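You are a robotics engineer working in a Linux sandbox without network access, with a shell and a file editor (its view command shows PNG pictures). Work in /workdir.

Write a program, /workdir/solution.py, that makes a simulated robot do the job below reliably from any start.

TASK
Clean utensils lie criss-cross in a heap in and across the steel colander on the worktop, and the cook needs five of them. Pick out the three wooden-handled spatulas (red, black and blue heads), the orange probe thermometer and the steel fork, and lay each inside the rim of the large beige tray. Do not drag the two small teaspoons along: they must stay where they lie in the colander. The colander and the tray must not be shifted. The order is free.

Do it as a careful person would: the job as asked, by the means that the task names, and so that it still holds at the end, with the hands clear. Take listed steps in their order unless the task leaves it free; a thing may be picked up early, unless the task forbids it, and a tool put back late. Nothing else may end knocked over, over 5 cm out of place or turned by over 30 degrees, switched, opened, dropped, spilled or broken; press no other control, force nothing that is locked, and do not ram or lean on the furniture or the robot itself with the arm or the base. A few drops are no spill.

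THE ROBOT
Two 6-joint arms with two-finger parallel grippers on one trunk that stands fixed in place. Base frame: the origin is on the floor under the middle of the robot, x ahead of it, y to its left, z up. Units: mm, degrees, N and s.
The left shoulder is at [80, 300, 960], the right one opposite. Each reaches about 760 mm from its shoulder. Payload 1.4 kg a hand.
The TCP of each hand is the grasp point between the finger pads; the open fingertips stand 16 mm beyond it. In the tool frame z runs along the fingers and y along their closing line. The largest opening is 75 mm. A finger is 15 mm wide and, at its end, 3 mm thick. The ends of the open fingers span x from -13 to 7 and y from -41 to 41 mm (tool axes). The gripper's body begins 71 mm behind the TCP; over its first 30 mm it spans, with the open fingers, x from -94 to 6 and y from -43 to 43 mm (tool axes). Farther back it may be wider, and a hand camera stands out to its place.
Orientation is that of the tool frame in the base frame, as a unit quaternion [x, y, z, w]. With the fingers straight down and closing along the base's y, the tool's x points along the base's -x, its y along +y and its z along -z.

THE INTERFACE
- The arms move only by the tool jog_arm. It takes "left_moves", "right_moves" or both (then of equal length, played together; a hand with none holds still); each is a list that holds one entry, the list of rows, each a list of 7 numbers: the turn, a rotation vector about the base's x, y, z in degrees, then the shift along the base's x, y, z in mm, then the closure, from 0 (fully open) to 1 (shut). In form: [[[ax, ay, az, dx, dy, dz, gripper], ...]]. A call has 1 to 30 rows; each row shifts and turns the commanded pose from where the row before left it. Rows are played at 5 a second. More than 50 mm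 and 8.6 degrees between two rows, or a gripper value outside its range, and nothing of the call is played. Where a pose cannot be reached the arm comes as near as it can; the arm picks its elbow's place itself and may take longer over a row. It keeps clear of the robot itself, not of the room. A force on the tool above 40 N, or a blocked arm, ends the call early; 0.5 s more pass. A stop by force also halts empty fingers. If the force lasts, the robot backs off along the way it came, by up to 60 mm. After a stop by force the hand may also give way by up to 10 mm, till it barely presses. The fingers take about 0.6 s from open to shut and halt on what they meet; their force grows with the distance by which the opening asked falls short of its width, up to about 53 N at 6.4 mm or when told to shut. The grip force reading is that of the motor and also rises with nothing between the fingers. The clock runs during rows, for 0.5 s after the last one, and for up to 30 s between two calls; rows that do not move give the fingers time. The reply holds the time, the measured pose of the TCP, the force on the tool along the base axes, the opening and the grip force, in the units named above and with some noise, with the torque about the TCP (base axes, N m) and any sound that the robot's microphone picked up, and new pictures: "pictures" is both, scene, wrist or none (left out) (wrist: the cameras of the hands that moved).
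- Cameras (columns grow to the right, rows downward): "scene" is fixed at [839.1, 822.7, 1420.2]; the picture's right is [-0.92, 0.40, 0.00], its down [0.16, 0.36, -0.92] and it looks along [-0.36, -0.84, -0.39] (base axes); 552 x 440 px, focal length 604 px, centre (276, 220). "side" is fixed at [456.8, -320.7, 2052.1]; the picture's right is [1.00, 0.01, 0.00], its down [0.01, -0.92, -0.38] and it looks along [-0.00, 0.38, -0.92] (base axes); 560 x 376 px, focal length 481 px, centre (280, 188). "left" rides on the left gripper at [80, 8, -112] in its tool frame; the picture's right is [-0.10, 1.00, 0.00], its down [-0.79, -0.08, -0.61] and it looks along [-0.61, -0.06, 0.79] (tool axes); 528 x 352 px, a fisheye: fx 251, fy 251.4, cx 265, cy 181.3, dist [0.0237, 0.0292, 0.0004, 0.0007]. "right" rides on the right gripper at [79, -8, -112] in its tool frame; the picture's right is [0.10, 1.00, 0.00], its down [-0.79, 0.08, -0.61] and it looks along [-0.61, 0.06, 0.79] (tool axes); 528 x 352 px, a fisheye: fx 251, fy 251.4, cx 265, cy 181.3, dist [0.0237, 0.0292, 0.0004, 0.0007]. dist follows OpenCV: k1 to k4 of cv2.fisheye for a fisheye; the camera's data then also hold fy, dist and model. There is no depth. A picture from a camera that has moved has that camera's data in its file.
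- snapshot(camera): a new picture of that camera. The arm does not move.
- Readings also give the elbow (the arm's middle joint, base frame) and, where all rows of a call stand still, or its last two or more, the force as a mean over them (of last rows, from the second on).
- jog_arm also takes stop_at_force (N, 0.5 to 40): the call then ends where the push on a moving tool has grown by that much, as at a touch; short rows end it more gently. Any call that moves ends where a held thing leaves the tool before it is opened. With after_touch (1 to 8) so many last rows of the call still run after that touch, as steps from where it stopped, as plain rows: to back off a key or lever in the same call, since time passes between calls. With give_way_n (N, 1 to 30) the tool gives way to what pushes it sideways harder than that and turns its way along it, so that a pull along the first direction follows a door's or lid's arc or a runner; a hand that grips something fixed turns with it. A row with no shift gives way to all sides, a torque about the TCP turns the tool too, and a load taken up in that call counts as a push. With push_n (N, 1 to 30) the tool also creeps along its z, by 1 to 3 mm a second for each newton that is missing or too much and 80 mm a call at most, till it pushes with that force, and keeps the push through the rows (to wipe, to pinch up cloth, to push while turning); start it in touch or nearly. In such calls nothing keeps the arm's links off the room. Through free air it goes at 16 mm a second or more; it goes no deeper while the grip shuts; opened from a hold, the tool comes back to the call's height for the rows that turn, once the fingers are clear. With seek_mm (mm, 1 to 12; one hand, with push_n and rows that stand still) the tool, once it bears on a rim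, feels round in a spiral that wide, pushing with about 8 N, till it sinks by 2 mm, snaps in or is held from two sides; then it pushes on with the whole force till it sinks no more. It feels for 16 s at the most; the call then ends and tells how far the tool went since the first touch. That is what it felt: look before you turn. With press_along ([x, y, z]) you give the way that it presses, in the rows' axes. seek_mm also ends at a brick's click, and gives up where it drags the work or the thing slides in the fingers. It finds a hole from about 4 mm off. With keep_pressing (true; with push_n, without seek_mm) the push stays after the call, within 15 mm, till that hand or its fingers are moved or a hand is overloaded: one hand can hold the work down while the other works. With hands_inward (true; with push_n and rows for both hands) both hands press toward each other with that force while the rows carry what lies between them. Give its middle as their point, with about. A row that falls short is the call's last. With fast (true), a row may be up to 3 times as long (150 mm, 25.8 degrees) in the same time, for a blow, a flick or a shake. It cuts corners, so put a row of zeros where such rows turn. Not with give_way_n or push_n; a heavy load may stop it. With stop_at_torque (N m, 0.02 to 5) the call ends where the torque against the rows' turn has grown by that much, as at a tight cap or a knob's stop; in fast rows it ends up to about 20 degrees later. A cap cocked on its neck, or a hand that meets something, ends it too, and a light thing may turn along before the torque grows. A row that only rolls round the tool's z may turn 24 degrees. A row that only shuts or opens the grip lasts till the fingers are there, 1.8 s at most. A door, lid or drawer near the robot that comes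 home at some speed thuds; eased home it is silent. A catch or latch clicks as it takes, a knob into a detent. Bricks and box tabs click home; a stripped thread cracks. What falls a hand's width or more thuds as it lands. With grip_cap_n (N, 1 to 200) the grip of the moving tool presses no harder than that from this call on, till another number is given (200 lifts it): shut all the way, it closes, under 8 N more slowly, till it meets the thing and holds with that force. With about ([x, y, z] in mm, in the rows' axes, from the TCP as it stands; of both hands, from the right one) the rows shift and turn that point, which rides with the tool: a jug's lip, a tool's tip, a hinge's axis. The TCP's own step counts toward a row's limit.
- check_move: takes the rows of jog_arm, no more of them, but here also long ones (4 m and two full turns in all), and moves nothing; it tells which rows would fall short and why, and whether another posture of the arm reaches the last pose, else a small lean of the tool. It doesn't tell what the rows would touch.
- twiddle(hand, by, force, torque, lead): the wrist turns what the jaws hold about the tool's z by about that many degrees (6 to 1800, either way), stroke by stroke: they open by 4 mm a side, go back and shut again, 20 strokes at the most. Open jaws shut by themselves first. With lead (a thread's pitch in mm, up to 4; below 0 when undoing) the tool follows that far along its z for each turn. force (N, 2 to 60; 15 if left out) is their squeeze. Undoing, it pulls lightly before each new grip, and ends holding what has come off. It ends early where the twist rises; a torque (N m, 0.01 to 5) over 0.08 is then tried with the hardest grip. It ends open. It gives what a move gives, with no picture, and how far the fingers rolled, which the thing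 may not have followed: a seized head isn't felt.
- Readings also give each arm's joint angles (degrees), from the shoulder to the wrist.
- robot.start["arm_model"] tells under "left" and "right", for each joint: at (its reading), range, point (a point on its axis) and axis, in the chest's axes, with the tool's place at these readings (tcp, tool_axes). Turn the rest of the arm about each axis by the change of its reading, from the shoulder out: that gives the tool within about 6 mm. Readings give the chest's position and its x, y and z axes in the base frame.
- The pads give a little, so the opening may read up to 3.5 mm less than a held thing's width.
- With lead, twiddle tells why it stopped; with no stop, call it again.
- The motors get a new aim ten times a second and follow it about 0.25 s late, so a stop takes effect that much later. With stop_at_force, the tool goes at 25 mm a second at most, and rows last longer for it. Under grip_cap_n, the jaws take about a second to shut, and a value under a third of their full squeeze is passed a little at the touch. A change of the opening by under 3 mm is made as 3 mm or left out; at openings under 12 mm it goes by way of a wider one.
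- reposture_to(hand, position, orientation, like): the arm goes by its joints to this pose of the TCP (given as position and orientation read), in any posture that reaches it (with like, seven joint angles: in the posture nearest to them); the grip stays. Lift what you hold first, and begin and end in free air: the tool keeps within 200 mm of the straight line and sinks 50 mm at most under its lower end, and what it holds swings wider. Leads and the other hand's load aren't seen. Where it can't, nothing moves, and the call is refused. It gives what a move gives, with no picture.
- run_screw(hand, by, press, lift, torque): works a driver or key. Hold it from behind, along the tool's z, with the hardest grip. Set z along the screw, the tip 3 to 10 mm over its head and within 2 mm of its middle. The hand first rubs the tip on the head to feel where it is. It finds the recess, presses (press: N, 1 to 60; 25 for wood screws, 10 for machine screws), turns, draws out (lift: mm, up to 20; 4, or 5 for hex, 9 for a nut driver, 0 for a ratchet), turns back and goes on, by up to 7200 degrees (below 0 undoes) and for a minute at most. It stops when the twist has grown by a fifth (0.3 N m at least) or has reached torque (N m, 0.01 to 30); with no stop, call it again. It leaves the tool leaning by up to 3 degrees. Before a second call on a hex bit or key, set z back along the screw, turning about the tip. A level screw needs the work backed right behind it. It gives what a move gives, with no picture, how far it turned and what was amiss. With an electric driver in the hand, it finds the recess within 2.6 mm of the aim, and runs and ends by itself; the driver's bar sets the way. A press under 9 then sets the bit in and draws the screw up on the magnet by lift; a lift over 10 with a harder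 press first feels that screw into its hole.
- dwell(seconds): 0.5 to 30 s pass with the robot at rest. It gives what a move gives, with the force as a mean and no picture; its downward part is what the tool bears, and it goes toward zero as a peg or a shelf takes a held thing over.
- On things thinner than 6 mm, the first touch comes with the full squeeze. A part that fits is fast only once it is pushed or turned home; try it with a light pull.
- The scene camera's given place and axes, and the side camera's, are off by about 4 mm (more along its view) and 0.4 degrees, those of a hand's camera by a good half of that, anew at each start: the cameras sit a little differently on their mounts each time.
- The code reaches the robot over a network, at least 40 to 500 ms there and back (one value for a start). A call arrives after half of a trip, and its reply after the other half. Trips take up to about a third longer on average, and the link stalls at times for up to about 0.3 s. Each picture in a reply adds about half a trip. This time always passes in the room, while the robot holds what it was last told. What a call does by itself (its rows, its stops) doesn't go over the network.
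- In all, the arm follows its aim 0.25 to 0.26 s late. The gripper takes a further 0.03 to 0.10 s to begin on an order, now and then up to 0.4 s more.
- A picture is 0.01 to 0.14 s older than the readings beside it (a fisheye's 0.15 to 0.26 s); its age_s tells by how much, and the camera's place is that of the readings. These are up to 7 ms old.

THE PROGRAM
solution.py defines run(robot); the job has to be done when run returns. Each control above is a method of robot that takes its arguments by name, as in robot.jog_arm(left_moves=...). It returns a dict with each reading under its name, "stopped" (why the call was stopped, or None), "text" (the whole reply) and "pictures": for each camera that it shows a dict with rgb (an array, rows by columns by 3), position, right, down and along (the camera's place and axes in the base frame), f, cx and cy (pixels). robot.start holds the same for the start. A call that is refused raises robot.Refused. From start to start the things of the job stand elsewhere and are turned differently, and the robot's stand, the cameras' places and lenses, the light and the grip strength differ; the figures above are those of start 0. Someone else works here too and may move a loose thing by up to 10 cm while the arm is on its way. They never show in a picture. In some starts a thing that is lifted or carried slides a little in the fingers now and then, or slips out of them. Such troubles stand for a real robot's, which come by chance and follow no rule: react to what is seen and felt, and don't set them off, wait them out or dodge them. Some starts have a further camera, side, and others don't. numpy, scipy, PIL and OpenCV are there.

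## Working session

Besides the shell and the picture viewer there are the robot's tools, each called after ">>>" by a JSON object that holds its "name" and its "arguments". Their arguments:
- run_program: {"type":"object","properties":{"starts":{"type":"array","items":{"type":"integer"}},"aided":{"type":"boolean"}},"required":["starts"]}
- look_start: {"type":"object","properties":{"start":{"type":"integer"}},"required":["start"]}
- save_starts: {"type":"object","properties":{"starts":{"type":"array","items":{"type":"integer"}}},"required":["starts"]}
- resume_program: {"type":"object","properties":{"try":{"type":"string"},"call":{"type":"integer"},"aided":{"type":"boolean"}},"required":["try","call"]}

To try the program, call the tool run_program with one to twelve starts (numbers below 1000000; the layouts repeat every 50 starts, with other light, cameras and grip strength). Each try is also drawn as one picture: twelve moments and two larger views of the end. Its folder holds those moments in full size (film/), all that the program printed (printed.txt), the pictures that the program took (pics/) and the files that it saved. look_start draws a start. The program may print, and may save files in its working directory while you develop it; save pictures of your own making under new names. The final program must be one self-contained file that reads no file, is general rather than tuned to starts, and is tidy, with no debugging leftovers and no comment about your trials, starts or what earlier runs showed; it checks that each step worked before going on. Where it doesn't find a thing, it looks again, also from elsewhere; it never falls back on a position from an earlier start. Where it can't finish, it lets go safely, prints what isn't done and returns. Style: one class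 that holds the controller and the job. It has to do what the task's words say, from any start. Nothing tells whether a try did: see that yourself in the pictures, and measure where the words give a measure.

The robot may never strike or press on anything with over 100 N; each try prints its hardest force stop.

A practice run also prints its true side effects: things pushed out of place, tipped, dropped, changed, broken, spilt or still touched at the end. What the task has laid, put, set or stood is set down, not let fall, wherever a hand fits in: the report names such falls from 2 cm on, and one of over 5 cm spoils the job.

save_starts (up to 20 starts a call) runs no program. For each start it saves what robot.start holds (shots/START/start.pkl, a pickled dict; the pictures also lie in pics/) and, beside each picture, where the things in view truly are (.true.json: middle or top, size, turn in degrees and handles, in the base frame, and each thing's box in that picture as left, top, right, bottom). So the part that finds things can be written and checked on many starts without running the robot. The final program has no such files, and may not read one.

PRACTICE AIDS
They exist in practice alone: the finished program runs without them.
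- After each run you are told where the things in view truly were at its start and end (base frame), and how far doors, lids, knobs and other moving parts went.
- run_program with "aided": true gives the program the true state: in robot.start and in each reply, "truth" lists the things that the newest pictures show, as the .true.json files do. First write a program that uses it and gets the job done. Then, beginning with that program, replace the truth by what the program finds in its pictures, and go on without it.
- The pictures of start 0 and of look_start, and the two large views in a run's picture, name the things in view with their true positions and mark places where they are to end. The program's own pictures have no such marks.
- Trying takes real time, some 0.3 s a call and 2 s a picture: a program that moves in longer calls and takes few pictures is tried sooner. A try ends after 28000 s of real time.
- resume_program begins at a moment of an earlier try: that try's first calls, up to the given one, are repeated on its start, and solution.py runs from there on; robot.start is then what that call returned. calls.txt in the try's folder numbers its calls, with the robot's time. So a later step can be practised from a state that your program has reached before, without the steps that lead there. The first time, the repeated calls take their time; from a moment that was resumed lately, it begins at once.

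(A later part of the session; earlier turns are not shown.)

```bash
cd /workdir/dev; ls; wc -l src/*; cat src/a_geo.py src/ba_vis.py src/bb_class.py
```

```text
base.py
brief.py
built.py
cal1.py
cal2.py
cal3.py
cal4.py
cal_004_start0.pkl
cal_005_start102.pkl
cal_005_start12.pkl
cal_005_start205.pkl
devtail.py
ed.py
fit.py
fr.py
fr2.py
grip.py
kin.py
lib.py
m_scene.png
m_side.png
mk.py
mk.sh
ortho.py
probe_tail.py
prof.py
rectf.py
show.py
showf.py
src
summ.py
t0.py
t1.py
t2.py
t3.py
t4.py
t5.py
tf.py
tfam.py
tfork.py
tplan.py
truth.py
v.png
v2.png
x1.py
  323 src/a_geo.py
  111 src/ba_vis.py
   31 src/bb_class.py
  293 src/c_see.py
  242 src/d_plan.py
   55 src/e_move.py
  219 src/f_job.py
 1274 total
"""Moves five utensils from the heap in the colander onto the tray.

The arms' readings are off by centimetres, so one Kalman filter holds the errors of arms and cameras
together with the poses of the things, and every picture corrects it. Grasps, places and paths are
sampled and checked against that picture of the scene. Lengths are in mm, angles in degrees unless
they are part of a twist (shift, then rotation vector in radians); poses are 4 x 4 matrices.
"""
from collections import namedtuple
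from functools import cache
from types import SimpleNamespace

import cv2
import numpy as np
from scipy.linalg import block_diag
from scipy.spatial.transform import Rotation

# The arms.
SIDE = {'left': 1.0, 'right': -1.0}
OTHER = {'left': 'right', 'right': 'left'}
ARM_ROOT = {hand: np.array([60.0, 300.0 * side, 960.0]) for hand, side in SIDE.items()}
SHOULDER, UPPER_ARM, FOREARM, FOREARM_BEND, WRIST = 20.0, 264.0, 252.2, np.radians(13.76), 74.0
WRIST_TO_TCP = np.array([44.0, 0.0, 166.3])
JOINT_LIMITS = np.array([[-148, 173], [-88, 118], [2, 175], [-88, 88], [2, 178], [-118, 118]], float)
JOINT_WEIGHTS = np.array([3.0, 2.5, 2.0, 1.3, 1.2, 0.6])
JOINT_PLAY = np.array([0.15, 0.6, 0.33, 0.2, 0.2, 0.25])
PARKED = np.array([-25.0, -20.0, 65.0, 70.0, 90.0, 0.0])
FULL_GAP = 75.0
PAD_DEPTH = 6.0
TIP_GAP = 2.5
RELEASE = 7.0
FIRM, LIGHT = 200, 8
APPROACH = 45.0
LIFT = 18.0
HOVER = 35.0
HANDOVER_COST = 6.0
MARGIN = 25.0
ATTEMPTS = 24

# Spread of an arm's errors: joint zeros, sag per N m, tilt and shift of its root, shift of the tool,
# twist of the camera on its mount.
ARM_ERRORS = np.r_[0.6, 0.6, 0.6, 2.3, 2.3, 2.3, 0.04, 0.06, 0.7, 0.7, 0.015, 0.015, 7, 7, 7,
                   1.5, 1.5, 1.5, 1.3, 1.3, 1.3, 0.003, 0.003, 0.003]
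FIXED_CAMERA_ERRORS = np.r_[4, 4, 4, 0.006, 0.006, 0.006]
ERRORS = {'left': ARM_ERRORS, 'right': ARM_ERRORS, 'scene': FIXED_CAMERA_ERRORS, 'side': FIXED_CAMERA_ERRORS}
VIEW_ERRORS = np.r_[0.7, 0.7, 0.7, 0.002, 0.002, 0.002]

# The things. Each is made of rounded slabs that lie along its own x axis.
Slab = namedtuple('Slab', 'kind x0 x1 half z0 z1 corner edge')
HANDLE = Slab('wood', -145, 62, 9, -5, 5, 3, 3.7)
HEAD = Slab(None, 60, 145, 30, -4.6, 2, 13, 2.2)
RED, BLUE, BLACK = 'red spatula', 'blue spatula', 'black spatula'
THERMOMETER, FORK, COLANDER, TRAY = 'thermometer', 'fork', 'colander', 'tray'
SHAPES = {
    RED: (HANDLE, HEAD._replace(kind='red')),
    BLUE: (HANDLE, HEAD._replace(kind='blue')),
    BLACK: (HANDLE, HEAD._replace(kind='black')),
    THERMOMETER: (Slab('orange', -110, -2, 16.3, -8.3, 9, 9, 2.1), Slab('steel', -2, 110, 1.8, -1.8, 1.8, 1, 1.7)),
    FORK: (Slab('steel', -95, 36, 5, -1.7, 1.7, 2, 1), Slab('steel', 36, 96, 12, -1.5, 1.5, 2, 1)),
    COLANDER: (Slab('rim', -119.4, 119.4, 119.4, -3, 3, 119.4, 3), Slab('rim', -113, 113, 113, -3, -3, 113, 0)),
    TRAY: (Slab('rim', -175, 175, 137.5, 23, 25, 31, 1),),
}
UTENSILS = (RED, BLUE, BLACK, THERMOMETER, FORK)
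# Stretches of a utensil on which the fingers may close: their width, by how much the hand may be
# rolled round the utensil or skewed against it, and what it costs to use them.
Grip = namedtuple('Grip', 'first last width roll skew cost')
SPATULA_GRIPS = (Grip(-132, 45, 18, 56, 0, 0), Grip(80, 125, 60, 15, 0, 2))
GRIPS = {RED: SPATULA_GRIPS, BLUE: SPATULA_GRIPS, BLACK: SPATULA_GRIPS,
         THERMOMETER: (Grip(-78, -15, 33, 28, 0, 0), Grip(20, 90, 3.6, 60, 0, 4)),
         FORK: (Grip(-70, 28, 10, 30, 24, 0), Grip(28, 60, 24, 20, 24, 1))}
BALANCE = {RED: 10, BLUE: 10, BLACK: 10, THERMOMETER: -45, FORK: 0}
# The colander's origin is the middle of its rim, the tray's the middle of its floor.
BOWL_RADIUS, BOWL_WALL, BOWL_DEPTH, COLANDER_HEIGHT, COLANDER_REACH = 116.0, 3.5, 100.0, 124.0, 150.0
FORK_SAG = 60.0
TRAY_WALL, TRAY_FLOOR, TRAY_LANES = 20.0, 3.0, np.array([-79.0, 0.0, 79.0])
WORKTOP, HEAP_HEIGHT = 910.0, 230.0
WORKSPACE = ((220, -650, WORKTOP), (860, 650, WORKTOP + HEAP_HEIGHT))

# How the things look. A colour is a centre and a spread in log(red / green) and log(green / blue).
COLOURS = {'red': ((1.0, 0.03), 0.22), 'blue': ((-0.55, -0.58), 0.22), 'wood': ((0.25, 0.41), 0.13),
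           'orange': ((0.76, 0.42), 0.18), 'black': ((0.0, 0.0), 0.12)}
SHARES = {RED: (0.5, 0.5), BLUE: (0.5, 0.5), BLACK: (0.7, 0.3), THERMOMETER: (0.85, 0.15), FORK: (0.45, 0.3),
          COLANDER: (0.5, 0.5), TRAY: (1.0,)}
# Spots (x, y, z, weight) that speak for or against a pose: the thermometer's display, the tray's floor,
# the fork's tines and the want of lengthwise edges round it.
MARKS = {THERMOMETER: ('orange', np.array([(-77, 0, 9, 0.15), (-94, 0, 12, -0.05), (-42, 0, 9, -0.05), (-31, 0, 9, -0.05)])),
         FORK: ('edge', np.array([(x, y, 0, 0.03) for x in (61, 71, 81, 91) for y in (-6, 0, 6)]
                                 + [(x, y, 0, -0.035) for x in (-115, -103, 46, 104, 114) for y in (-5, 5)]
                                 + [(x, y, 0, -0.03) for x in (-60, -20, 5, 27) for y in (-12, 12)]
                                 + [(x, y, 0, -0.03) for x in (62, 88) for y in (-19, 19)])),
         TRAY: ('busy', np.array([(x, y, 0, -0.05) for x in range(-120, 121, 60) for y in (-75, -25, 25, 75)]))}
# The share of an outline that a picture confirms by chance.
CHANCE = {RED: 0.25, BLUE: 0.25, BLACK: 0.3, THERMOMETER: 0.25, FORK: 0.3, COLANDER: 0.3, TRAY: 0.3}
PATCHES = {RED: ('red', np.r_[103.0, 0, 0]), BLUE: ('blue', np.r_[103.0, 0, 0]), THERMOMETER: ('orange', np.r_[-60.0, 0, 0])}
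NEW_SPREAD = dict.fromkeys(UTENSILS, np.r_[15, 15, 15, 0.2, 0.15, 0.15])
HELD_SPREAD = np.r_[8, 2, 3, 0.15, 0.08, 0.06]
NEW_SPREAD.update({COLANDER: np.r_[15, 15, 10, 0.015, 0.015, 0.001], TRAY: np.r_[15, 15, 5, 0.003, 0.003, 0.1]})


def unit(v):
    return v / np.maximum(np.linalg.norm(v, axis=-1, keepdims=True), 1e-9)


def frame(position=(0, 0, 0), axes=np.eye(3)):
    position = np.asarray(position, float)
    pose = np.zeros(np.broadcast_shapes(position.shape[:-1], axes.shape[:-2]) + (4, 4))
    pose[..., :3, :3], pose[..., :3, 3], pose[..., 3, 3] = axes, position, 1
    return pose


def shift(x=0.0, y=0.0, z=0.0):
    return frame(np.stack(np.broadcast_arrays(x, y, z), -1))


def rotation(vector):
    return Rotation.from_rotvec(np.reshape(vector, (-1, 3))).as_matrix().reshape(np.shape(vector) + (3,))


def turn(axis, degrees):
    return frame(axes=rotation(np.radians(degrees)[..., None] * np.eye(3)['xyz'.index(axis)]))


def invert(pose):
    back = np.swapaxes(pose[..., :3, :3], -1, -2)
    return frame(-(back @ pose[..., :3, 3:])[..., 0], back)


def apply(pose, points):
    return points @ np.swapaxes(pose[..., :3, :3], -1, -2) + pose[..., None, :3, 3]


def nudge(pose, twist):
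    """Shifts a pose and turns it about its own origin, in the base's axes."""
    return frame(pose[..., :3, 3] + twist[..., :3], rotation(twist[..., 3:]) @ pose[..., :3, :3])


def twist_between(start, end):
    turned = end[..., :3, :3] @ np.swapaxes(start[..., :3, :3], -1, -2)
    vector = Rotation.from_matrix(turned.reshape(-1, 3, 3)).as_rotvec().reshape(turned.shape[:-1])
    return np.concatenate([end[..., :3, 3] - start[..., :3, 3], vector], -1)


def picture_pose(picture):
    left, _, right = np.linalg.svd(np.stack([picture['right'], picture['down'], picture['along']], -1))
    return frame(picture['position'], left @ right)


def grid(*values):
    return [axis.ravel() for axis in np.meshgrid(*values, indexing='ij')]


def arm_plane(heading):
    cos, sin = np.cos(heading), np.sin(heading)
    return np.stack([cos, sin, 0 * cos], -1), np.stack([-sin, cos, 0 * cos], -1)


def pitched(outward, angle):
    return np.cos(angle)[..., None] * outward - np.sin(angle)[..., None] * np.array([0, 0, 1.0])


def forward(hand, joints):
    """Pose of the TCP, and the places of shoulder, elbow and the two wrist joints."""
    side, q = SIDE[hand], np.moveaxis(np.radians(joints), -1, 0)
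    outward, across = arm_plane(-side * q[0])
    pitch = q[1] + q[2] + q[3] - np.pi / 2
    along, normal = pitched(outward, pitch), pitched(outward, pitch + np.pi / 2)
    shoulder = ARM_ROOT[hand] + SHOULDER * outward
    elbow = shoulder + UPPER_ARM * pitched(outward, q[1] - np.pi / 2)
    wrist = elbow + FOREARM * pitched(outward, pitch - q[3] - FOREARM_BEND)
    knuckle = wrist + WRIST * along
    z = np.sin(q[4])[..., None] * along - side * np.cos(q[4])[..., None] * across
    x = np.cos(q[5])[..., None] * normal - side * np.sin(q[5])[..., None] * np.cross(z, normal)
    axes = np.stack([x, np.cross(z, x), z], -1)
    return frame(knuckle + axes @ WRIST_TO_TCP, axes), np.stack([shoulder, elbow, wrist, knuckle], -2)


def inverse(hand, pose):
    """Joint angles for a pose of the TCP, and the reach to spare in mm."""
    side, x, z = SIDE[hand], pose[..., :3, 0], pose[..., :3, 2]
    knuckle = pose[..., :3, 3] - pose[..., :3, :3] @ WRIST_TO_TCP - ARM_ROOT[hand]
    heading = np.arctan2(knuckle[..., 1], knuckle[..., 0])
    outward, across = arm_plane(heading)
    pitch = np.arctan2(-z[..., 2], (z * outward).sum(-1))
    out = (knuckle * outward).sum(-1) - SHOULDER - WRIST * np.cos(pitch)
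    up = knuckle[..., 2] + WRIST * np.sin(pitch)
    span, rise = np.hypot(out, up), np.arctan2(up, out)
    at_shoulder = np.arccos(np.clip((UPPER_ARM**2 + span**2 - FOREARM**2) / (2 * UPPER_ARM * span), -1, 1))
    at_wrist = np.arccos(np.clip((FOREARM**2 + span**2 - UPPER_ARM**2) / (2 * FOREARM * span), -1, 1))
    normal = pitched(outward, pitch + np.pi / 2)
    joints = [-side * heading,
              np.pi / 2 - rise - at_shoulder,
              at_shoulder + at_wrist + FOREARM_BEND,
              pitch + rise - at_wrist - FOREARM_BEND,
              np.arccos(np.clip(-side * (z * across).sum(-1), -1, 1)),
              -side * np.arctan2((x * np.cross(z, normal)).sum(-1), (x * normal).sum(-1))]
    return np.degrees(np.stack(joints, -1)), UPPER_ARM + FOREARM - span


def joint_errors(joints, errors):
    """How far the joints truly stand from their readings: their zeros and their sag under gravity."""
    q = np.moveaxis(np.radians(joints), -1, 0)
    wrist = (0.83 + 0.44 * np.sin(q[4])) * np.sin(q[1] + q[2] + q[3])
    elbow = wrist + 4.6 * np.sin(q[1] + q[2] - FOREARM_BEND)
    knuckle = -0.44 * np.cos(q[4]) * np.cos(q[1] + q[2] + q[3])
    sag = np.stack([elbow + 7.5 * np.sin(q[1]), elbow, wrist, knuckle], -1) * errors[..., 6:10]
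    return errors[..., :6] + sag @ np.eye(6)[1:5]


def root_error(hand, errors):
    tilt = rotation(errors[..., 10:12] @ np.eye(3)[:2])
    return frame(ARM_ROOT[hand] + errors[..., 12:15], tilt) @ frame(-ARM_ROOT[hand])


def true_forward(hand, joints, errors):
    pose, links = forward(hand, joints + joint_errors(joints, errors))
    root = root_error(hand, errors)
    return root @ pose @ frame(errors[..., 15:18]), apply(root, links)


def backed_off(pose, length):
    """The tool drawn back and up, in the plane between its fingers."""
    return pose @ frame(length * unit(unit(pose[..., 2, :3] * [1, 0, 1]) - [0, 0, 1]))


def gripper_spheres(gap):
    """Spheres (x, y, z, radius) in the tool frame that line fingers, body and camera."""
    spheres = []
    for z in (14.4, 10, 5, -1, -8, -16, -24, -33, -42, -52, -62):
        radius = np.interp(z, (-61, -43, -25, 14), (11.5, 9, 4, 1.6))
        back = np.interp(z, (-61, -55, -38, -2, 16), (-92, -70, -44, -18, -2))
        for x in np.linspace(back + radius, 5 - radius, 2 + (z < 0) + (z < -50)):
            spheres += [(x, side * (gap / 2 + radius), z, radius) for side in (1, -1)]
    spheres += [(1, y, z, 6) for y in np.linspace(-38, 38, 9) for z in (-76, -84)]
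    spheres += [(x, y, -82, 14) for x in (-83, -61, -39, -17) for y in (-33, 33)]
    spheres += [(-44, 0, z, 35) for z in (-110, -150, -185)]
    spheres += [(x, 0, -120, 10) for x in (5, 22, 39, 56)] + [(86, y, -120, 22) for y in (-8, 8)]
    return np.array(spheres)


def utensil_spheres(name, slabs=2):
    spheres = []
    for slab in SHAPES[name][:slabs]:
        radius = (slab.z1 - slab.z0) / 2
        along = np.linspace(slab.x0 + radius, slab.x1 - radius, 2 + int((slab.x1 - slab.x0) / 16))
        across = np.linspace(radius - slab.half, slab.half - radius, 1 + int(np.ceil((slab.half - radius) / 15)))
        spheres += [(x, y, slab.z0 + radius, radius) for x in along for y in across]
    return np.array(spheres)


def moved(pose, spheres):
    centres = apply(pose, spheres[..., :3])
    return np.concatenate([centres, np.broadcast_to(spheres[..., 3:], centres.shape[:-1] + (1,))], -1)


def beyond_outline(slab, points):
    """Signed distance from a slab's outline, seen along its z axis."""
    x = np.abs(points[..., 0] - (slab.x0 + slab.x1) / 2) - (slab.x1 - slab.x0) / 2 + slab.corner
    y = np.abs(points[..., 1]) - slab.half + slab.corner
    return np.hypot(np.maximum(x, 0), np.maximum(y, 0)) + np.minimum(np.maximum(x, y), 0) - slab.corner


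def box_distance(sideways, upward):
    return np.hypot(np.maximum(sideways, 0), np.maximum(upward, 0)) + np.minimum(np.maximum(sideways, upward), 0)


def distance(name, points):
    """Distance from a thing's surface of points that are given in its own frame."""
    z = points[..., 2]
    if name == COLANDER:
        radius = np.hypot(points[..., 0], points[..., 1])
        wall = np.hypot(np.hypot(radius, np.minimum(z, 0)) - BOWL_RADIUS, np.maximum(z, 0)) - BOWL_WALL
        bottom = box_distance(radius - 65, z + BOWL_DEPTH)
        ears = box_distance(np.maximum(BOWL_RADIUS - radius, radius - COLANDER_REACH), np.abs(z + 2) - 4)
        return np.minimum(wall, np.minimum(bottom, ears))
    if name == TRAY:
        rim = SHAPES[TRAY][0]
        return box_distance(np.abs(beyond_outline(rim, points) + 7) - 7, z - rim.z1)
    return np.min([box_distance(beyond_outline(slab, points), np.maximum(z - slab.z1, slab.z0 - z))
                   for slab in SHAPES[name]], 0)


def shortfall(value, wanted):
    return np.maximum(1 - value / wanted, 0) ** 2


def softmin(costs, scale):
    weights = np.exp((costs.min() - costs) / scale)
    return weights / weights.sum()


def sphere_gap(these, those):
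    """Smallest gap between each set of spheres and its counterpart."""
    a, b = these[..., :3], those[..., :3]
    squares = (a * a).sum(-1)[..., None] + (b * b).sum(-1)[..., None, :] - 2 * a @ np.swapaxes(b, -1, -2)
    return (np.sqrt(np.maximum(squares, 0)) - these[..., 3:] - those[..., None, :, 3]).min((-1, -2))


def hold_pose(along, roll, skew, lean, depth, flip):
    """Pose of the tool in the frame of the utensil that it holds."""
    return shift(along) @ turn('z', flip + skew) @ turn('x', roll) @ turn('y', 180 - lean) @ shift(z=-depth)


def opening(width):
    return min(width + 20, FULL_GAP)


def depth_below(pose, spheres):
    """How far spheres reach below z = 0 at this pose."""
    return (spheres[:, 3] - pose[..., 2, :3] @ spheres[:, :3].T).max(-1) - pose[..., 2, 3]


def release_gap(width):
    return min(max(width + RELEASE, 14), FULL_GAP)


def pivoted(degrees):
    """The change of a hold when the utensil turns between the pads."""
    return shift(z=PAD_DEPTH) @ turn('y', degrees) @ shift(z=-PAD_DEPTH)


def separation(name, one, other):
    """How far apart two poses of a thing are, at its worst end."""
    ends = np.array([(-120.0, 0, 0), (120, 0, 0)]) * (name != COLANDER)
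    return np.linalg.norm(apply(one, ends) - apply(other, ends), axis=-1).max(-1)


def outline(slab, spacing):
    """Points round a slab at half its height, and their outward normals."""
    centres = np.array([(slab.x1, slab.half), (slab.x0, slab.half), (slab.x0, -slab.half), (slab.x1, -slab.half)])
    centres = centres - slab.corner * np.array([(1, 1), (-1, 1), (-1, -1), (1, -1)])
    corner = np.arange(8) // 2
    lengths = np.linalg.norm(np.diff(centres[np.r_[corner, 0]], axis=0), axis=-1) + np.tile((slab.corner * np.pi / 2, 0), 4)
    marks = np.r_[0, np.cumsum(lengths + 1e-6)]
    count = int(marks[-1] / spacing) + 1
    steps = (np.arange(count) + 0.5) * marks[-1] / count
    angles = np.interp(steps, marks, (np.arange(9) + 1) // 2 * np.pi / 2)
    normals = np.stack([np.cos(angles), np.sin(angles), 0 * angles], -1)
    spine = [np.interp(steps, marks, centres[np.r_[corner, 0], k]) for k in (0, 1)]
    return np.stack(spine + [0 * steps + (slab.z0 + slab.z1) / 2], -1) + slab.corner * normals, normals


@cache
def template(name, spacing):
    """For each slab of a thing, the part of its outline that no other slab covers."""
    parts = []
    for slab in SHAPES[name]:
        points, normals = outline(slab, spacing * (2.5 if slab.kind == 'rim' else 1))
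        bare = np.ones(len(points), bool)
        for other in SHAPES[name]:
            if other is not slab and slab.kind != 'rim':
                bare &= beyond_outline(other, points) > 1
        parts.append((slab, points[bare].astype(np.float32), normals[bare].astype(np.float32)))
    return parts


def silhouette(slab, points, normals, eye):
    """Moves outline points to where an eye sees the slab's edge; gives them with the surface's normals."""
    sight = eye[..., None, :] - points
    toward = (normals * sight).sum(-1) * np.sign(sight[..., 2])
    outward = normals * np.abs(sight[..., 2:])
    outward[..., 2] = -toward
    outward = unit(outward)
    edge = points + slab.edge * (outward - normals)
    edge[..., 2] += np.sign(outward[..., 2]) * ((slab.z1 - slab.z0) / 2 - slab.edge)
    return edge, outward


def project(lens, points):
    """Pixels of points that are given in the camera's frame."""
    x, y, z = np.moveaxis(points, -1, 0)
    if lens.get('model') == 'fisheye':
        radius = np.sqrt(x * x + y * y + 1e-9)
        angle = np.arctan2(radius, z)
        square, k = angle * angle, [float(term) for term in lens['dist']]
        scale = angle * (1 + square * (k[0] + square * (k[1] + square * (k[2] + square * k[3])))) / radius
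    else:
        scale = 1 / np.maximum(z, 1)
    return np.stack([float(lens['f']) * scale * x + float(lens['cx']),
                     float(lens.get('fy', lens['f'])) * scale * y + float(lens['cy'])], -1)


def pixels_of(view, points):
    return project(view.lens, apply(invert(view.pose).astype(np.float32), points.astype(np.float32)))


def sample(image, pixels):
    flat = pixels.reshape(-1, 2).astype(np.float32) - 0.5
    rows = np.resize(flat, (len(flat) // 512 + 1, 512, 2))
    values = cv2.remap(image, rows, None, cv2.INTER_LINEAR).reshape((-1,) + image.shape[2:])
    return values[:len(flat)].reshape(pixels.shape[:-1] + image.shape[2:])


def feature_maps(image):
    """How much each pixel looks like each colour, and its edge as a vector of twice the normal's angle."""
    logs = np.log(image + 8)
    chroma = logs[..., :2] - logs[..., 1:]
    pale = (image.min(-1) >= np.percentile(image.min(-1), 70)) & (image.max(-1) < 250) & (np.abs(chroma).max(-1) < 0.3)
    if pale.any():
        chroma = chroma - 0.8 * np.median(chroma[pale], 0)
    maps = {kind: np.exp(-(((chroma - centre) ** 2).sum(-1) / spread**2) ** 2 / 8) for kind, (centre, spread) in COLOURS.items()}
    maps['black'] /= 1 + np.exp((image.max(-1) - 115) / 15)
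    dx, dy = (cv2.Scharr(np.sqrt(image + 8), -1, *order, scale=1 / 32) for order in ((1, 0), (0, 1)))
    xx, xy, yy = (cv2.GaussianBlur((a * b).mean(-1), (0, 0), 0.8) for a, b in ((dx, dx), (dx, dy), (dy, dy)))
    maps['edge'] = np.stack([xx - yy, 2 * xy], -1) / (xx + yy + 0.1**2)[..., None]
    maps['busy'] = np.maximum(np.linalg.norm(maps['edge'], axis=-1), image.max(-1) < 70)
    return {kind: values.astype(np.float32) for kind, values in maps.items()}


def blurred(view, kind, pixels):
    level = int(round(2 * np.log2(max(pixels, 0.5))))
    if (kind, level) not in view.maps:
        view.maps[kind, level] = cv2.GaussianBlur(view.maps[kind], (0, 0), 2 ** (level / 2))
    return view.maps[kind, level]


def facing(edge, normals):
    """How well a picture's edges agree with these normals, from -1 to 1."""
    x, y = np.moveaxis(unit(normals), -1, 0)
    return edge[..., 0] * (x * x - y * y) + edge[..., 1] * 2 * x * y


def in_front(eye, one, other):
    """Whether one utensil is nearer to an eye than another, where they are seen closest together."""
    these, those = (apply(pose, np.linspace((-130, 0, 0), (130, 0, 0), 60)) - eye for pose in (one, other))
    i, k = np.divmod((unit(these) @ unit(those).T).argmax(), 60)
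    return these[i] @ these[i] < those[k] @ those[k]


def behind_bowl(colander, eye, points):
    """Whether the colander's wall lies between an eye and these points."""
    start, ray = points - colander[:3, 3].astype(points.dtype), unit(eye.astype(points.dtype) - points)
    middle = -(start * ray).sum(-1)
    half = np.sqrt(np.maximum(middle**2 + BOWL_RADIUS**2 - (start * start).sum(-1), 0))
    return np.any([(half > 0) & (way > 8) & (start[..., 2] + way * ray[..., 2] < 2)
                   for way in (middle - half, middle + half)], 0)


class Trouble(Exception):
    """A step did not work."""


class UtensilJob:
    """Controller and job."""

    def __init__(self, robot):
        self.robot, self.state = robot, robot.start
        self.rng = np.random.default_rng(0)
        pictures = robot.start['pictures']
        self.fixed = [camera for camera in ('scene', 'side') if camera in pictures]
        self.mounts = {hand: invert(forward(hand, self.joints(hand))[0]) @ picture_pose(pictures[hand]) for hand in SIDE}
        self.errors = {camera: 0 * spread for camera, spread in ERRORS.items()}
        self.pose, self.held = {}, None
        self.closure = dict.fromkeys(SIDE, 0.0)
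        self.lead = {hand: np.zeros(6) for hand in SIDE}
        self.failures = dict.fromkeys(UTENSILS, 0)
        self.spot = self.target = None
        spreads = {**ERRORS, **NEW_SPREAD}
        ends = np.cumsum([len(spread) for spread in spreads.values()])
        self.block = {name: np.arange(end - len(spreads[name]), end) for name, end in zip(spreads, ends)}
        self.covariance = np.diag(np.concatenate(list(spreads.values())) ** 2)

    def joints(self, hand):
        return np.delete(np.array(self.state[hand + '_joint angles'], float), 2)

    def gap(self, hand):
        return self.state[hand + '_finger_gap']
```

```bash
cd /workdir/dev; cat src/c_see.py
```

```text
    # Seeing.

    def camera_pose(self, view, errors):
        if view.camera not in SIDE:
            return nudge(view.given, errors)
        mount = self.mounts[view.camera] @ frame(errors[..., 18:21], rotation(errors[..., 21:]))
        return true_forward(view.camera, view.joints, errors)[0] @ mount

    def camera_jacobian(self, view):
        """The camera's twist for a change of each of its errors."""
        errors, steps = self.errors[view.camera], ERRORS[view.camera] / 20
        return twist_between(self.camera_pose(view, errors), self.camera_pose(view, errors + np.diag(steps))).T / steps

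    def make_view(self, camera, picture):
        image = cv2.GaussianBlur(picture['rgb'].astype(np.float32), (0, 0), 0.6)
        view = SimpleNamespace(camera=camera, lens=picture, image=image, maps=feature_maps(image), given=picture_pose(picture),
                               joints=self.joints(camera) if camera in SIDE else None, patches={})
        view.pose = self.camera_pose(view, self.errors[camera])
        robot = np.zeros(image.shape[:2], np.uint8)
        for hand in SIDE:
            spheres = moved(invert(view.pose), self.arm_spheres(hand, self.joints(hand), self.gap(hand)))
            ranges = np.linalg.norm(spheres[:, :3], axis=-1)
            radii = picture['f'] * (spheres[:, 3] + (2.5 if hand == camera else 6)) / ranges
            for pixel, radius, ahead in zip(project(picture, spheres[:, :3]), radii, spheres[:, 2] > spheres[:, 3] + 30):
                if ahead:
                    cv2.circle(robot, tuple(np.clip(pixel, -9999, 9999).astype(int)), int(radius + 1), 1, -1)
        view.free = 1 - cv2.morphologyEx(robot, cv2.MORPH_CLOSE, np.ones((9, 9), np.uint8))
        view.free[:4], view.free[-4:], view.free[:, :4], view.free[:, -4:] = 0, 0, 0, 0
        return view

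    def contour(self, view, part, poses):
        """A slab's edge at these poses: its points, their pixels, and the pixel step for 1 mm outward."""
        local = (invert(view.pose) @ poses).astype(np.float32)
        edge, outward = silhouette(*part, invert(local)[..., :3, 3].astype(np.float32))
        pixels = project(view.lens, apply(local, edge))
        return apply(poses.astype(np.float32), edge), pixels, project(view.lens, apply(local, edge + outward)) - pixels

    def uncovered(self, view, name):
        """The part of a picture that isn't taken by the robot or by a utensil that is nearer or easier to find."""
        mask = view.free.copy()
        for other in UTENSILS:
            if other == name or other not in self.pose:
                continue
            easier = name not in (RED, BLUE) and UTENSILS.index(other) < list(SHAPES).index(name)
            if easier or name in self.pose and in_front(view.pose[:3, 3], self.pose[other], self.pose[name]):
                for part in template(other, 10):
                    _, pixels, steps = self.contour(view, part, self.pose[other])
                    if np.abs(pixels).max() < 2000:
                        cv2.fillPoly(mask, [(pixels + 2.5 * steps).astype(np.int32)], 0)
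        return mask.astype(np.float32)

    def seen(self, view, name, mask, points, pixels):
        visible = sample(mask, pixels) > 0.99
        if name != COLANDER and COLANDER in self.pose:
            visible &= ~behind_bowl(self.pose[COLANDER], view.pose[:3, 3], points)
        return visible

    def evidence(self, name, poses, views, masks, blur):
        """For each pose, how much of the thing's outline the views confirm, and how much they could show."""
        support, shown = np.zeros((2, len(poses)))
        for view, mask in zip(views, masks):
            scale = view.lens['f'] / np.median(np.linalg.norm(poses[:, :3, 3] - view.pose[:3, 3], axis=-1))
            width = max(blur * scale, 0.7 + blur / 6)
            parts = template(name, 24 if blur > 3 else 12)
            for part, share in zip(parts, SHARES[name]):
                slab = part[0]
                points, pixels, steps = self.contour(view, part, poses)
                if slab.kind in COLOURS:
                    colour = blurred(view, slab.kind, width)
                    value = sample(colour, pixels - min(2.5 + blur, slab.half - 2) * steps)
                    value -= (0.3 if slab.kind == 'black' else 0.8) * sample(colour, pixels + (2.5 + 1.5 * blur) * steps)
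                else:
                    value = facing(sample(blurred(view, 'edge', width), pixels), steps)
                visible = self.seen(view, name, mask, points, pixels)
                support += share * (value * visible).mean(-1)
                shown += share * visible.mean(-1)
            if name in MARKS:
                kind, marks = MARKS[name]
                points = apply(poses.astype(np.float32), np.float32(marks[:, :3]))
                pixels = pixels_of(view, points)
                value = sample(blurred(view, kind, width), pixels)
                if kind == 'edge':
                    value = np.maximum(-facing(value, pixels_of(view, points + poses[:, None, :3, 0]) - pixels), 0)
                support += (value * self.seen(view, name, mask, points, pixels)) @ marks[:, 3]
        return support, shown

    def search(self, name, views, seeds, blur):
        """Climbs from seed poses to the one that the views confirm best."""
        masks = [self.uncovered(view, name) for view in views]
        loose = np.array([1, 1, 1, 0.02, 0.008, 0.008]) if name in UTENSILS else np.array([1, 1, 0.5, 0, 0, 0.005])
        poses, count = seeds, 900 if len(seeds) > 1000 else 300
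        while True:
            parts = [self.evidence(name, poses[k:k + 5000], views, masks, blur) for k in range(0, len(poses), 5000)]
            support, shown = np.concatenate(parts, -1)
            scores = support - CHANCE[name] / (0.7 + blur / 4) * shown - self.implausibility(name, poses)
            order = np.argsort(-scores)
            if blur < 1.3:
                k = order[0]
                return SimpleNamespace(pose=poses[k], score=scores[k], quality=support[k] / (shown[k] + 0.1), shown=shown[k])
            blur *= 0.8
            parents = poses[order[(self.rng.random(count) ** 2 * min(count / 10, len(poses))).astype(int)]]
            twists = self.rng.normal(0, blur * loose, (count, 6)) * self.rng.random((count, 1))
            poses = parents @ frame(twists[:, :3], rotation(twists[:, 3:]))

    def implausibility(self, name, poses):
        """Things lie on or just over the worktop, and most likely upright."""
        height = poses[:, 2, 3] - WORKTOP
        if name not in UTENSILS:
            return ((height - (TRAY_FLOOR if name == TRAY else COLANDER_HEIGHT + 10)) / 80) ** 2
        return 0.1 * poses[:, 2, 1] ** 2 + (np.minimum(height, 0) / 30) ** 2

    def seeds(self, name, views):
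        """Poses all over the worktop at which a thing may lie."""
        if name == COLANDER:
            x, y, z = grid(np.arange(300, 860, 10), np.arange(-600, 601, 10), WORKTOP + COLANDER_HEIGHT + np.array([0, 16]))
            return shift(x, y, z)
        if name == TRAY:
            x, y, heading = grid(np.arange(350, 780, 16), np.arange(-640, 641, 16), np.arange(-90, 90, 7.5))
            return shift(x, y, WORKTOP + TRAY_FLOOR) @ turn('z', heading)
        if name == FORK:
            heading, pitch, roll, x, y = self.rng.uniform((0, -45, -25, -170, -170), (360, 45, 25, 170, 170), (30000, 5)).T
            if np.linalg.norm((self.spot - self.pose[COLANDER][:3, 3])[:2]) > BOWL_RADIUS / 2:
                return shift(self.spot[0] + x, self.spot[1] + y, WORKTOP + 10) @ turn('z', heading)
            return (self.pose[COLANDER] @ turn('z', heading) @ turn('y', pitch) @ turn('x', roll) @ shift(z=-FORK_SAG))[:12000]
        slab = SHAPES[name][1 if name in (RED, BLUE) else 0]
        points = self.rng.uniform(*WORKSPACE, (200000, 3)).astype(np.float32)
        votes = np.zeros(len(points))
        for view in views:
            pixels = pixels_of(view, points)
            votes += (sample(blurred(view, slab.kind, 3), pixels) - 0.3) * sample(self.uncovered(view, name), pixels)
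        points = points[self.rng.choice(np.argsort(-votes - 0.3 * self.rng.random(len(votes)))[:1000], 15000)]
        heading, along = self.rng.uniform((0, slab.x0 + 25), (360, slab.x1 - 25), (len(points), 2)).T
        return frame(points) @ turn('z', heading) @ turn('y', self.rng.normal(0, 15, len(points))) @ shift(-along)

    def measure(self, view, name, mask, width):
        """Matches a thing's outline with the picture's edges: points, pixel normals, offsets and weights."""
        found = []
        for part in template(name, 7):
            points, pixels, steps = self.contour(view, part, self.pose[name])
            visible = self.seen(view, name, mask, points, pixels)
            if visible.any():
                normals, scale = unit(steps[visible]), np.maximum(np.linalg.norm(steps[visible], axis=-1), 1)[:, None]
                offsets = np.arange(-int(5 * width * scale.max()) - 6, int(5 * width * scale.max()) + 7) / 2
                probes = pixels[visible, None] + offsets[:, None] * normals[:, None]
                along = normals[:, None, ::-1] * np.float32([1.2, -1.2])
                profile = sum(sample(view.image, probes + k * along) for k in (-1, 0, 1)) / 3
                slope = np.linalg.norm(profile[:, 4:-2] - profile[:, 2:-4], axis=-1)
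                before, here, after = slope[:, :-2], slope[:, 1:-1], slope[:, 2:]
                peak = (here >= before) & (here > after) & (sample(mask, probes[:, 4:-4]) > 0.99)
                offsets = offsets[4:-4] + peak * 0.25 * (after - before) / np.maximum(2 * here - after - before, 1e-3)
                weights = peak * here**2 / (here**2 + 12**2) * np.exp(-0.5 * (offsets / (width * scale)) ** 2)
                if part[0].kind in COLOURS:
                    colour = sample(view.maps[part[0].kind], probes)
                    weights *= np.clip(colour[:, :-8] - colour[:, 8:] * (part[0].kind != 'black'), 0, 1)
                total = weights.sum(-1)
                found.append((points[visible], normals, (weights * offsets).sum(-1) / (total + 1e-9),
                              total / (total + 0.3) / (1.5 * width * scale[:, 0]) ** 2))
        return [np.concatenate(column) for column in zip(*found)]

    def measure_patch(self, view, name, mask, width):
        """The same for the middle of a utensil's patch of colour."""
        if name not in view.patches:
            return []
        points = apply(self.pose[name], PATCHES[name][1][None])
        offsets = view.patches[name] - project(view.lens, apply(invert(view.pose), points))[0]
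        noise = 8 * view.lens['f'] / np.linalg.norm(points - view.pose[:3, 3])
        return points.repeat(2, 0), np.eye(2), offsets, np.full(2, 1 / (noise**2 + offsets @ offsets / width))

    def find_patch(self, name, views):
        """Matches a utensil's patch of colour across views whose cameras may still be off by degrees."""
        kind, middle = PATCHES[name]
        points, votes, matches = self.rng.uniform(*WORKSPACE, (100000, 3)), 0, []
        for view in views:
            patches = cv2.morphologyEx((view.maps[kind] > 0.5) * view.free, cv2.MORPH_CLOSE, np.ones((7, 7), np.uint8))
            _, _, stats, centres = cv2.connectedComponentsWithStats(patches)
            large = 1 + np.argsort(-stats[1:, cv2.CC_STAT_AREA])[:6]
            local = apply(invert(view.pose), points)
            area = stats[large, cv2.CC_STAT_AREA] * (local**2).sum(-1, keepdims=True) / view.lens['f'] ** 2
            spread = view.lens['f'] * (0.08 if view.camera in SIDE else 0.02)
            miss = ((project(view.lens, local)[:, None] - centres[large]) ** 2).sum(-1) / spread**2
            fits = np.exp(-(miss + np.log(area / 2200) ** 2) / 2)
            votes = votes + fits.max(-1, initial=0)
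            matches.append((fits, centres[large]))
        best = np.argmax(votes)
        for view, (fits, centres) in zip(views, matches):
            view.patches.pop(name, None)
            if fits[best].max(initial=0) > 0.08:
                view.patches[name] = centres[fits[best].argmax()]
        return frame(points[best] - middle) if sum(name in view.patches for view in views) >= 2 else None

    def update(self, views, names, measure, widths):
        """One iterated filter step on the errors of arms and cameras and the poses of the things."""
        size, errors, poses = len(self.covariance), dict(self.errors), dict(self.pose)
        prior = block_diag(np.linalg.inv(self.covariance), *[np.diag(VIEW_ERRORS**-2.0)] * len(views))
        masks = [{name: self.uncovered(view, name) for name in names} for view in views]
        change = np.zeros(len(prior))
        for width in widths:
            normal, gradient = prior.copy(), -prior @ change
            for k, view in enumerate(views):
                camera, own = self.camera_jacobian(view), size + 6 * k + np.arange(6)
                for name in names:
                    match = measure(view, name, masks[k][name], width)
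                    if not match:
                        continue
                    points, normals, offsets, weights = match
                    probes = project(view.lens, apply(invert(view.pose), points + 0.1 * np.eye(4, 3)[:, None]))
                    pull = 10 * ((probes[:3] - probes[3]) * normals).sum(-1).T
                    by_camera = -np.hstack([pull, np.cross(points - view.pose[:3, 3], pull)])
                    rows = np.hstack([by_camera @ camera, by_camera, pull, np.cross(points - self.pose[name][:3, 3], pull)])
                    columns = np.r_[self.block[view.camera], own, self.block[name]]
                    normal[np.ix_(columns, columns)] += rows.T @ (rows * weights[:, None])
                    gradient[columns] += rows.T @ (weights * offsets)
            change += np.linalg.solve(normal, gradient)
            self.errors = {camera: errors[camera] + change[self.block[camera]] for camera in errors}
            self.pose = {name: nudge(poses[name], change[self.block[name]]) for name in poses}
            for view, own in zip(views, change[size:].reshape(-1, 6)):
                view.pose = nudge(self.camera_pose(view, self.errors[view.camera]), own)
        self.covariance = np.linalg.inv(normal)[:size, :size]

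    def assume(self, name, pose, spread=None):
        """Starts a thing's estimate anew, with a spread that is given in its own axes."""
        block, axes = self.block[name], block_diag(pose[:3, :3], pose[:3, :3])
        self.pose[name] = pose
        self.covariance[block], self.covariance[:, block] = 0, 0
        self.covariance[np.ix_(block, block)] = axes * (NEW_SPREAD[name] if spread is None else spread) ** 2 @ axes.T

    def loosen(self, names, millimetres):
        for name in names:
            self.covariance[self.block[name], self.block[name]] += (NEW_SPREAD[name] / 15 * millimetres) ** 2

    def look(self, cameras):
        """Takes pictures once the arms stand still."""
        self.state = self.robot.dwell(seconds=0.5)
        return [self.make_view(camera, self.robot.snapshot(camera=camera)['pictures'][camera]) for camera in cameras]

    def register(self, views):
        """Ties views from arms that aren't calibrated yet to one another by the utensils' patches of colour."""
        for name in PATCHES:
            pose = self.find_patch(name, views)
            if pose is not None:
                self.assume(name, pose, np.r_[60, 60, 60, 0.01, 0.01, 0.01])
        self.update(views, list(self.pose), self.measure_patch, (100, 100, 30, 10, 3, 3))
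        places = {name: apply(pose, PATCHES[name][1][None])[0] for name, pose in self.pose.items()}
        self.pose = {}
        return places

    def judge(self, name, views, pose):
        support, shown = self.evidence(name, pose[None], views, [self.uncovered(view, name) for view in views], 1.2)
        return SimpleNamespace(pose=pose, score=support[0] - CHANCE[name] * shown[0], quality=support[0] / (shown[0] + 0.1), shown=shown[0])

    def locate(self, name, views, expected, wanted):
        """Whether the views confirm a thing, or None if they don't show it. A wanted one is looked for elsewhere."""
        old = self.judge(name, views, expected) if expected is not None else None
        if old and old.shown < 0.4:
            return None
        if wanted and (not old or old.quality < CHANCE[name] + 0.25):
            found = []
            if old:
                twists = self.rng.normal(0, NEW_SPREAD[name], (1500, 6)) * self.rng.random((1500, 1))
                found.append(self.search(name, views, expected @ frame(twists[:, :3], rotation(twists[:, 3:])), 5))
            if not (self.held and self.held.name == name) and (not old or found[0].quality < CHANCE[name] + 0.25):
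                found.append(self.search(name, views, self.seeds(name, views), 8))
            new = max(found, key=lambda result: result.score)
            if new.quality > CHANCE[name] + 0.15 and new.shown > 0.5 and (not old or new.score > old.score + 0.12 * old.shown):
                if old and name not in UTENSILS:
                    self.carry_along(name, new.pose)
                self.assume(name, new.pose)
                return True
        return bool(old and old.quality > CHANCE[name])

    def carry_along(self, container, pose):
        """Shifts the estimates of what lies in a container that has turned up elsewhere."""
        for name in UTENSILS:
            if name in self.pose and np.linalg.norm((self.pose[name] - self.pose[container])[:3, 3]) < COLANDER_REACH:
                self.assume(name, pose @ invert(self.pose[container]) @ self.pose[name])

    def digest(self, views, wanted=()):
        """Brings all estimates up to date, and tells for each thing whether the views confirm it."""
        self.loosen([name for name in self.pose if name in UTENSILS], 0.7)
        self.loosen([name for name in self.pose if name not in UTENSILS], 0.3)
        if self.held:
            self.assume(self.held.name, self.tool(self.held.hand) @ invert(self.held.hold), HELD_SPREAD)
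        saved = self.errors, self.pose, self.covariance
        self.update(views, list(self.pose), self.measure, (4, 3, 2.2, 1.6, 1.2))
        expected = self.pose
        self.errors, self.pose, self.covariance = saved
        seen = {name: self.locate(name, views, expected.get(name), name in wanted)
                for name in SHAPES if name in expected or name in wanted}
        self.update(views, [name for name in seen if seen[name]], self.measure, (4, 3, 2.2, 1.6, 1.2, 1, 1))
        if self.held and seen[self.held.name]:
            self.held.hold = invert(self.pose[self.held.name]) @ self.tool(self.held.hand)
        return seen
```

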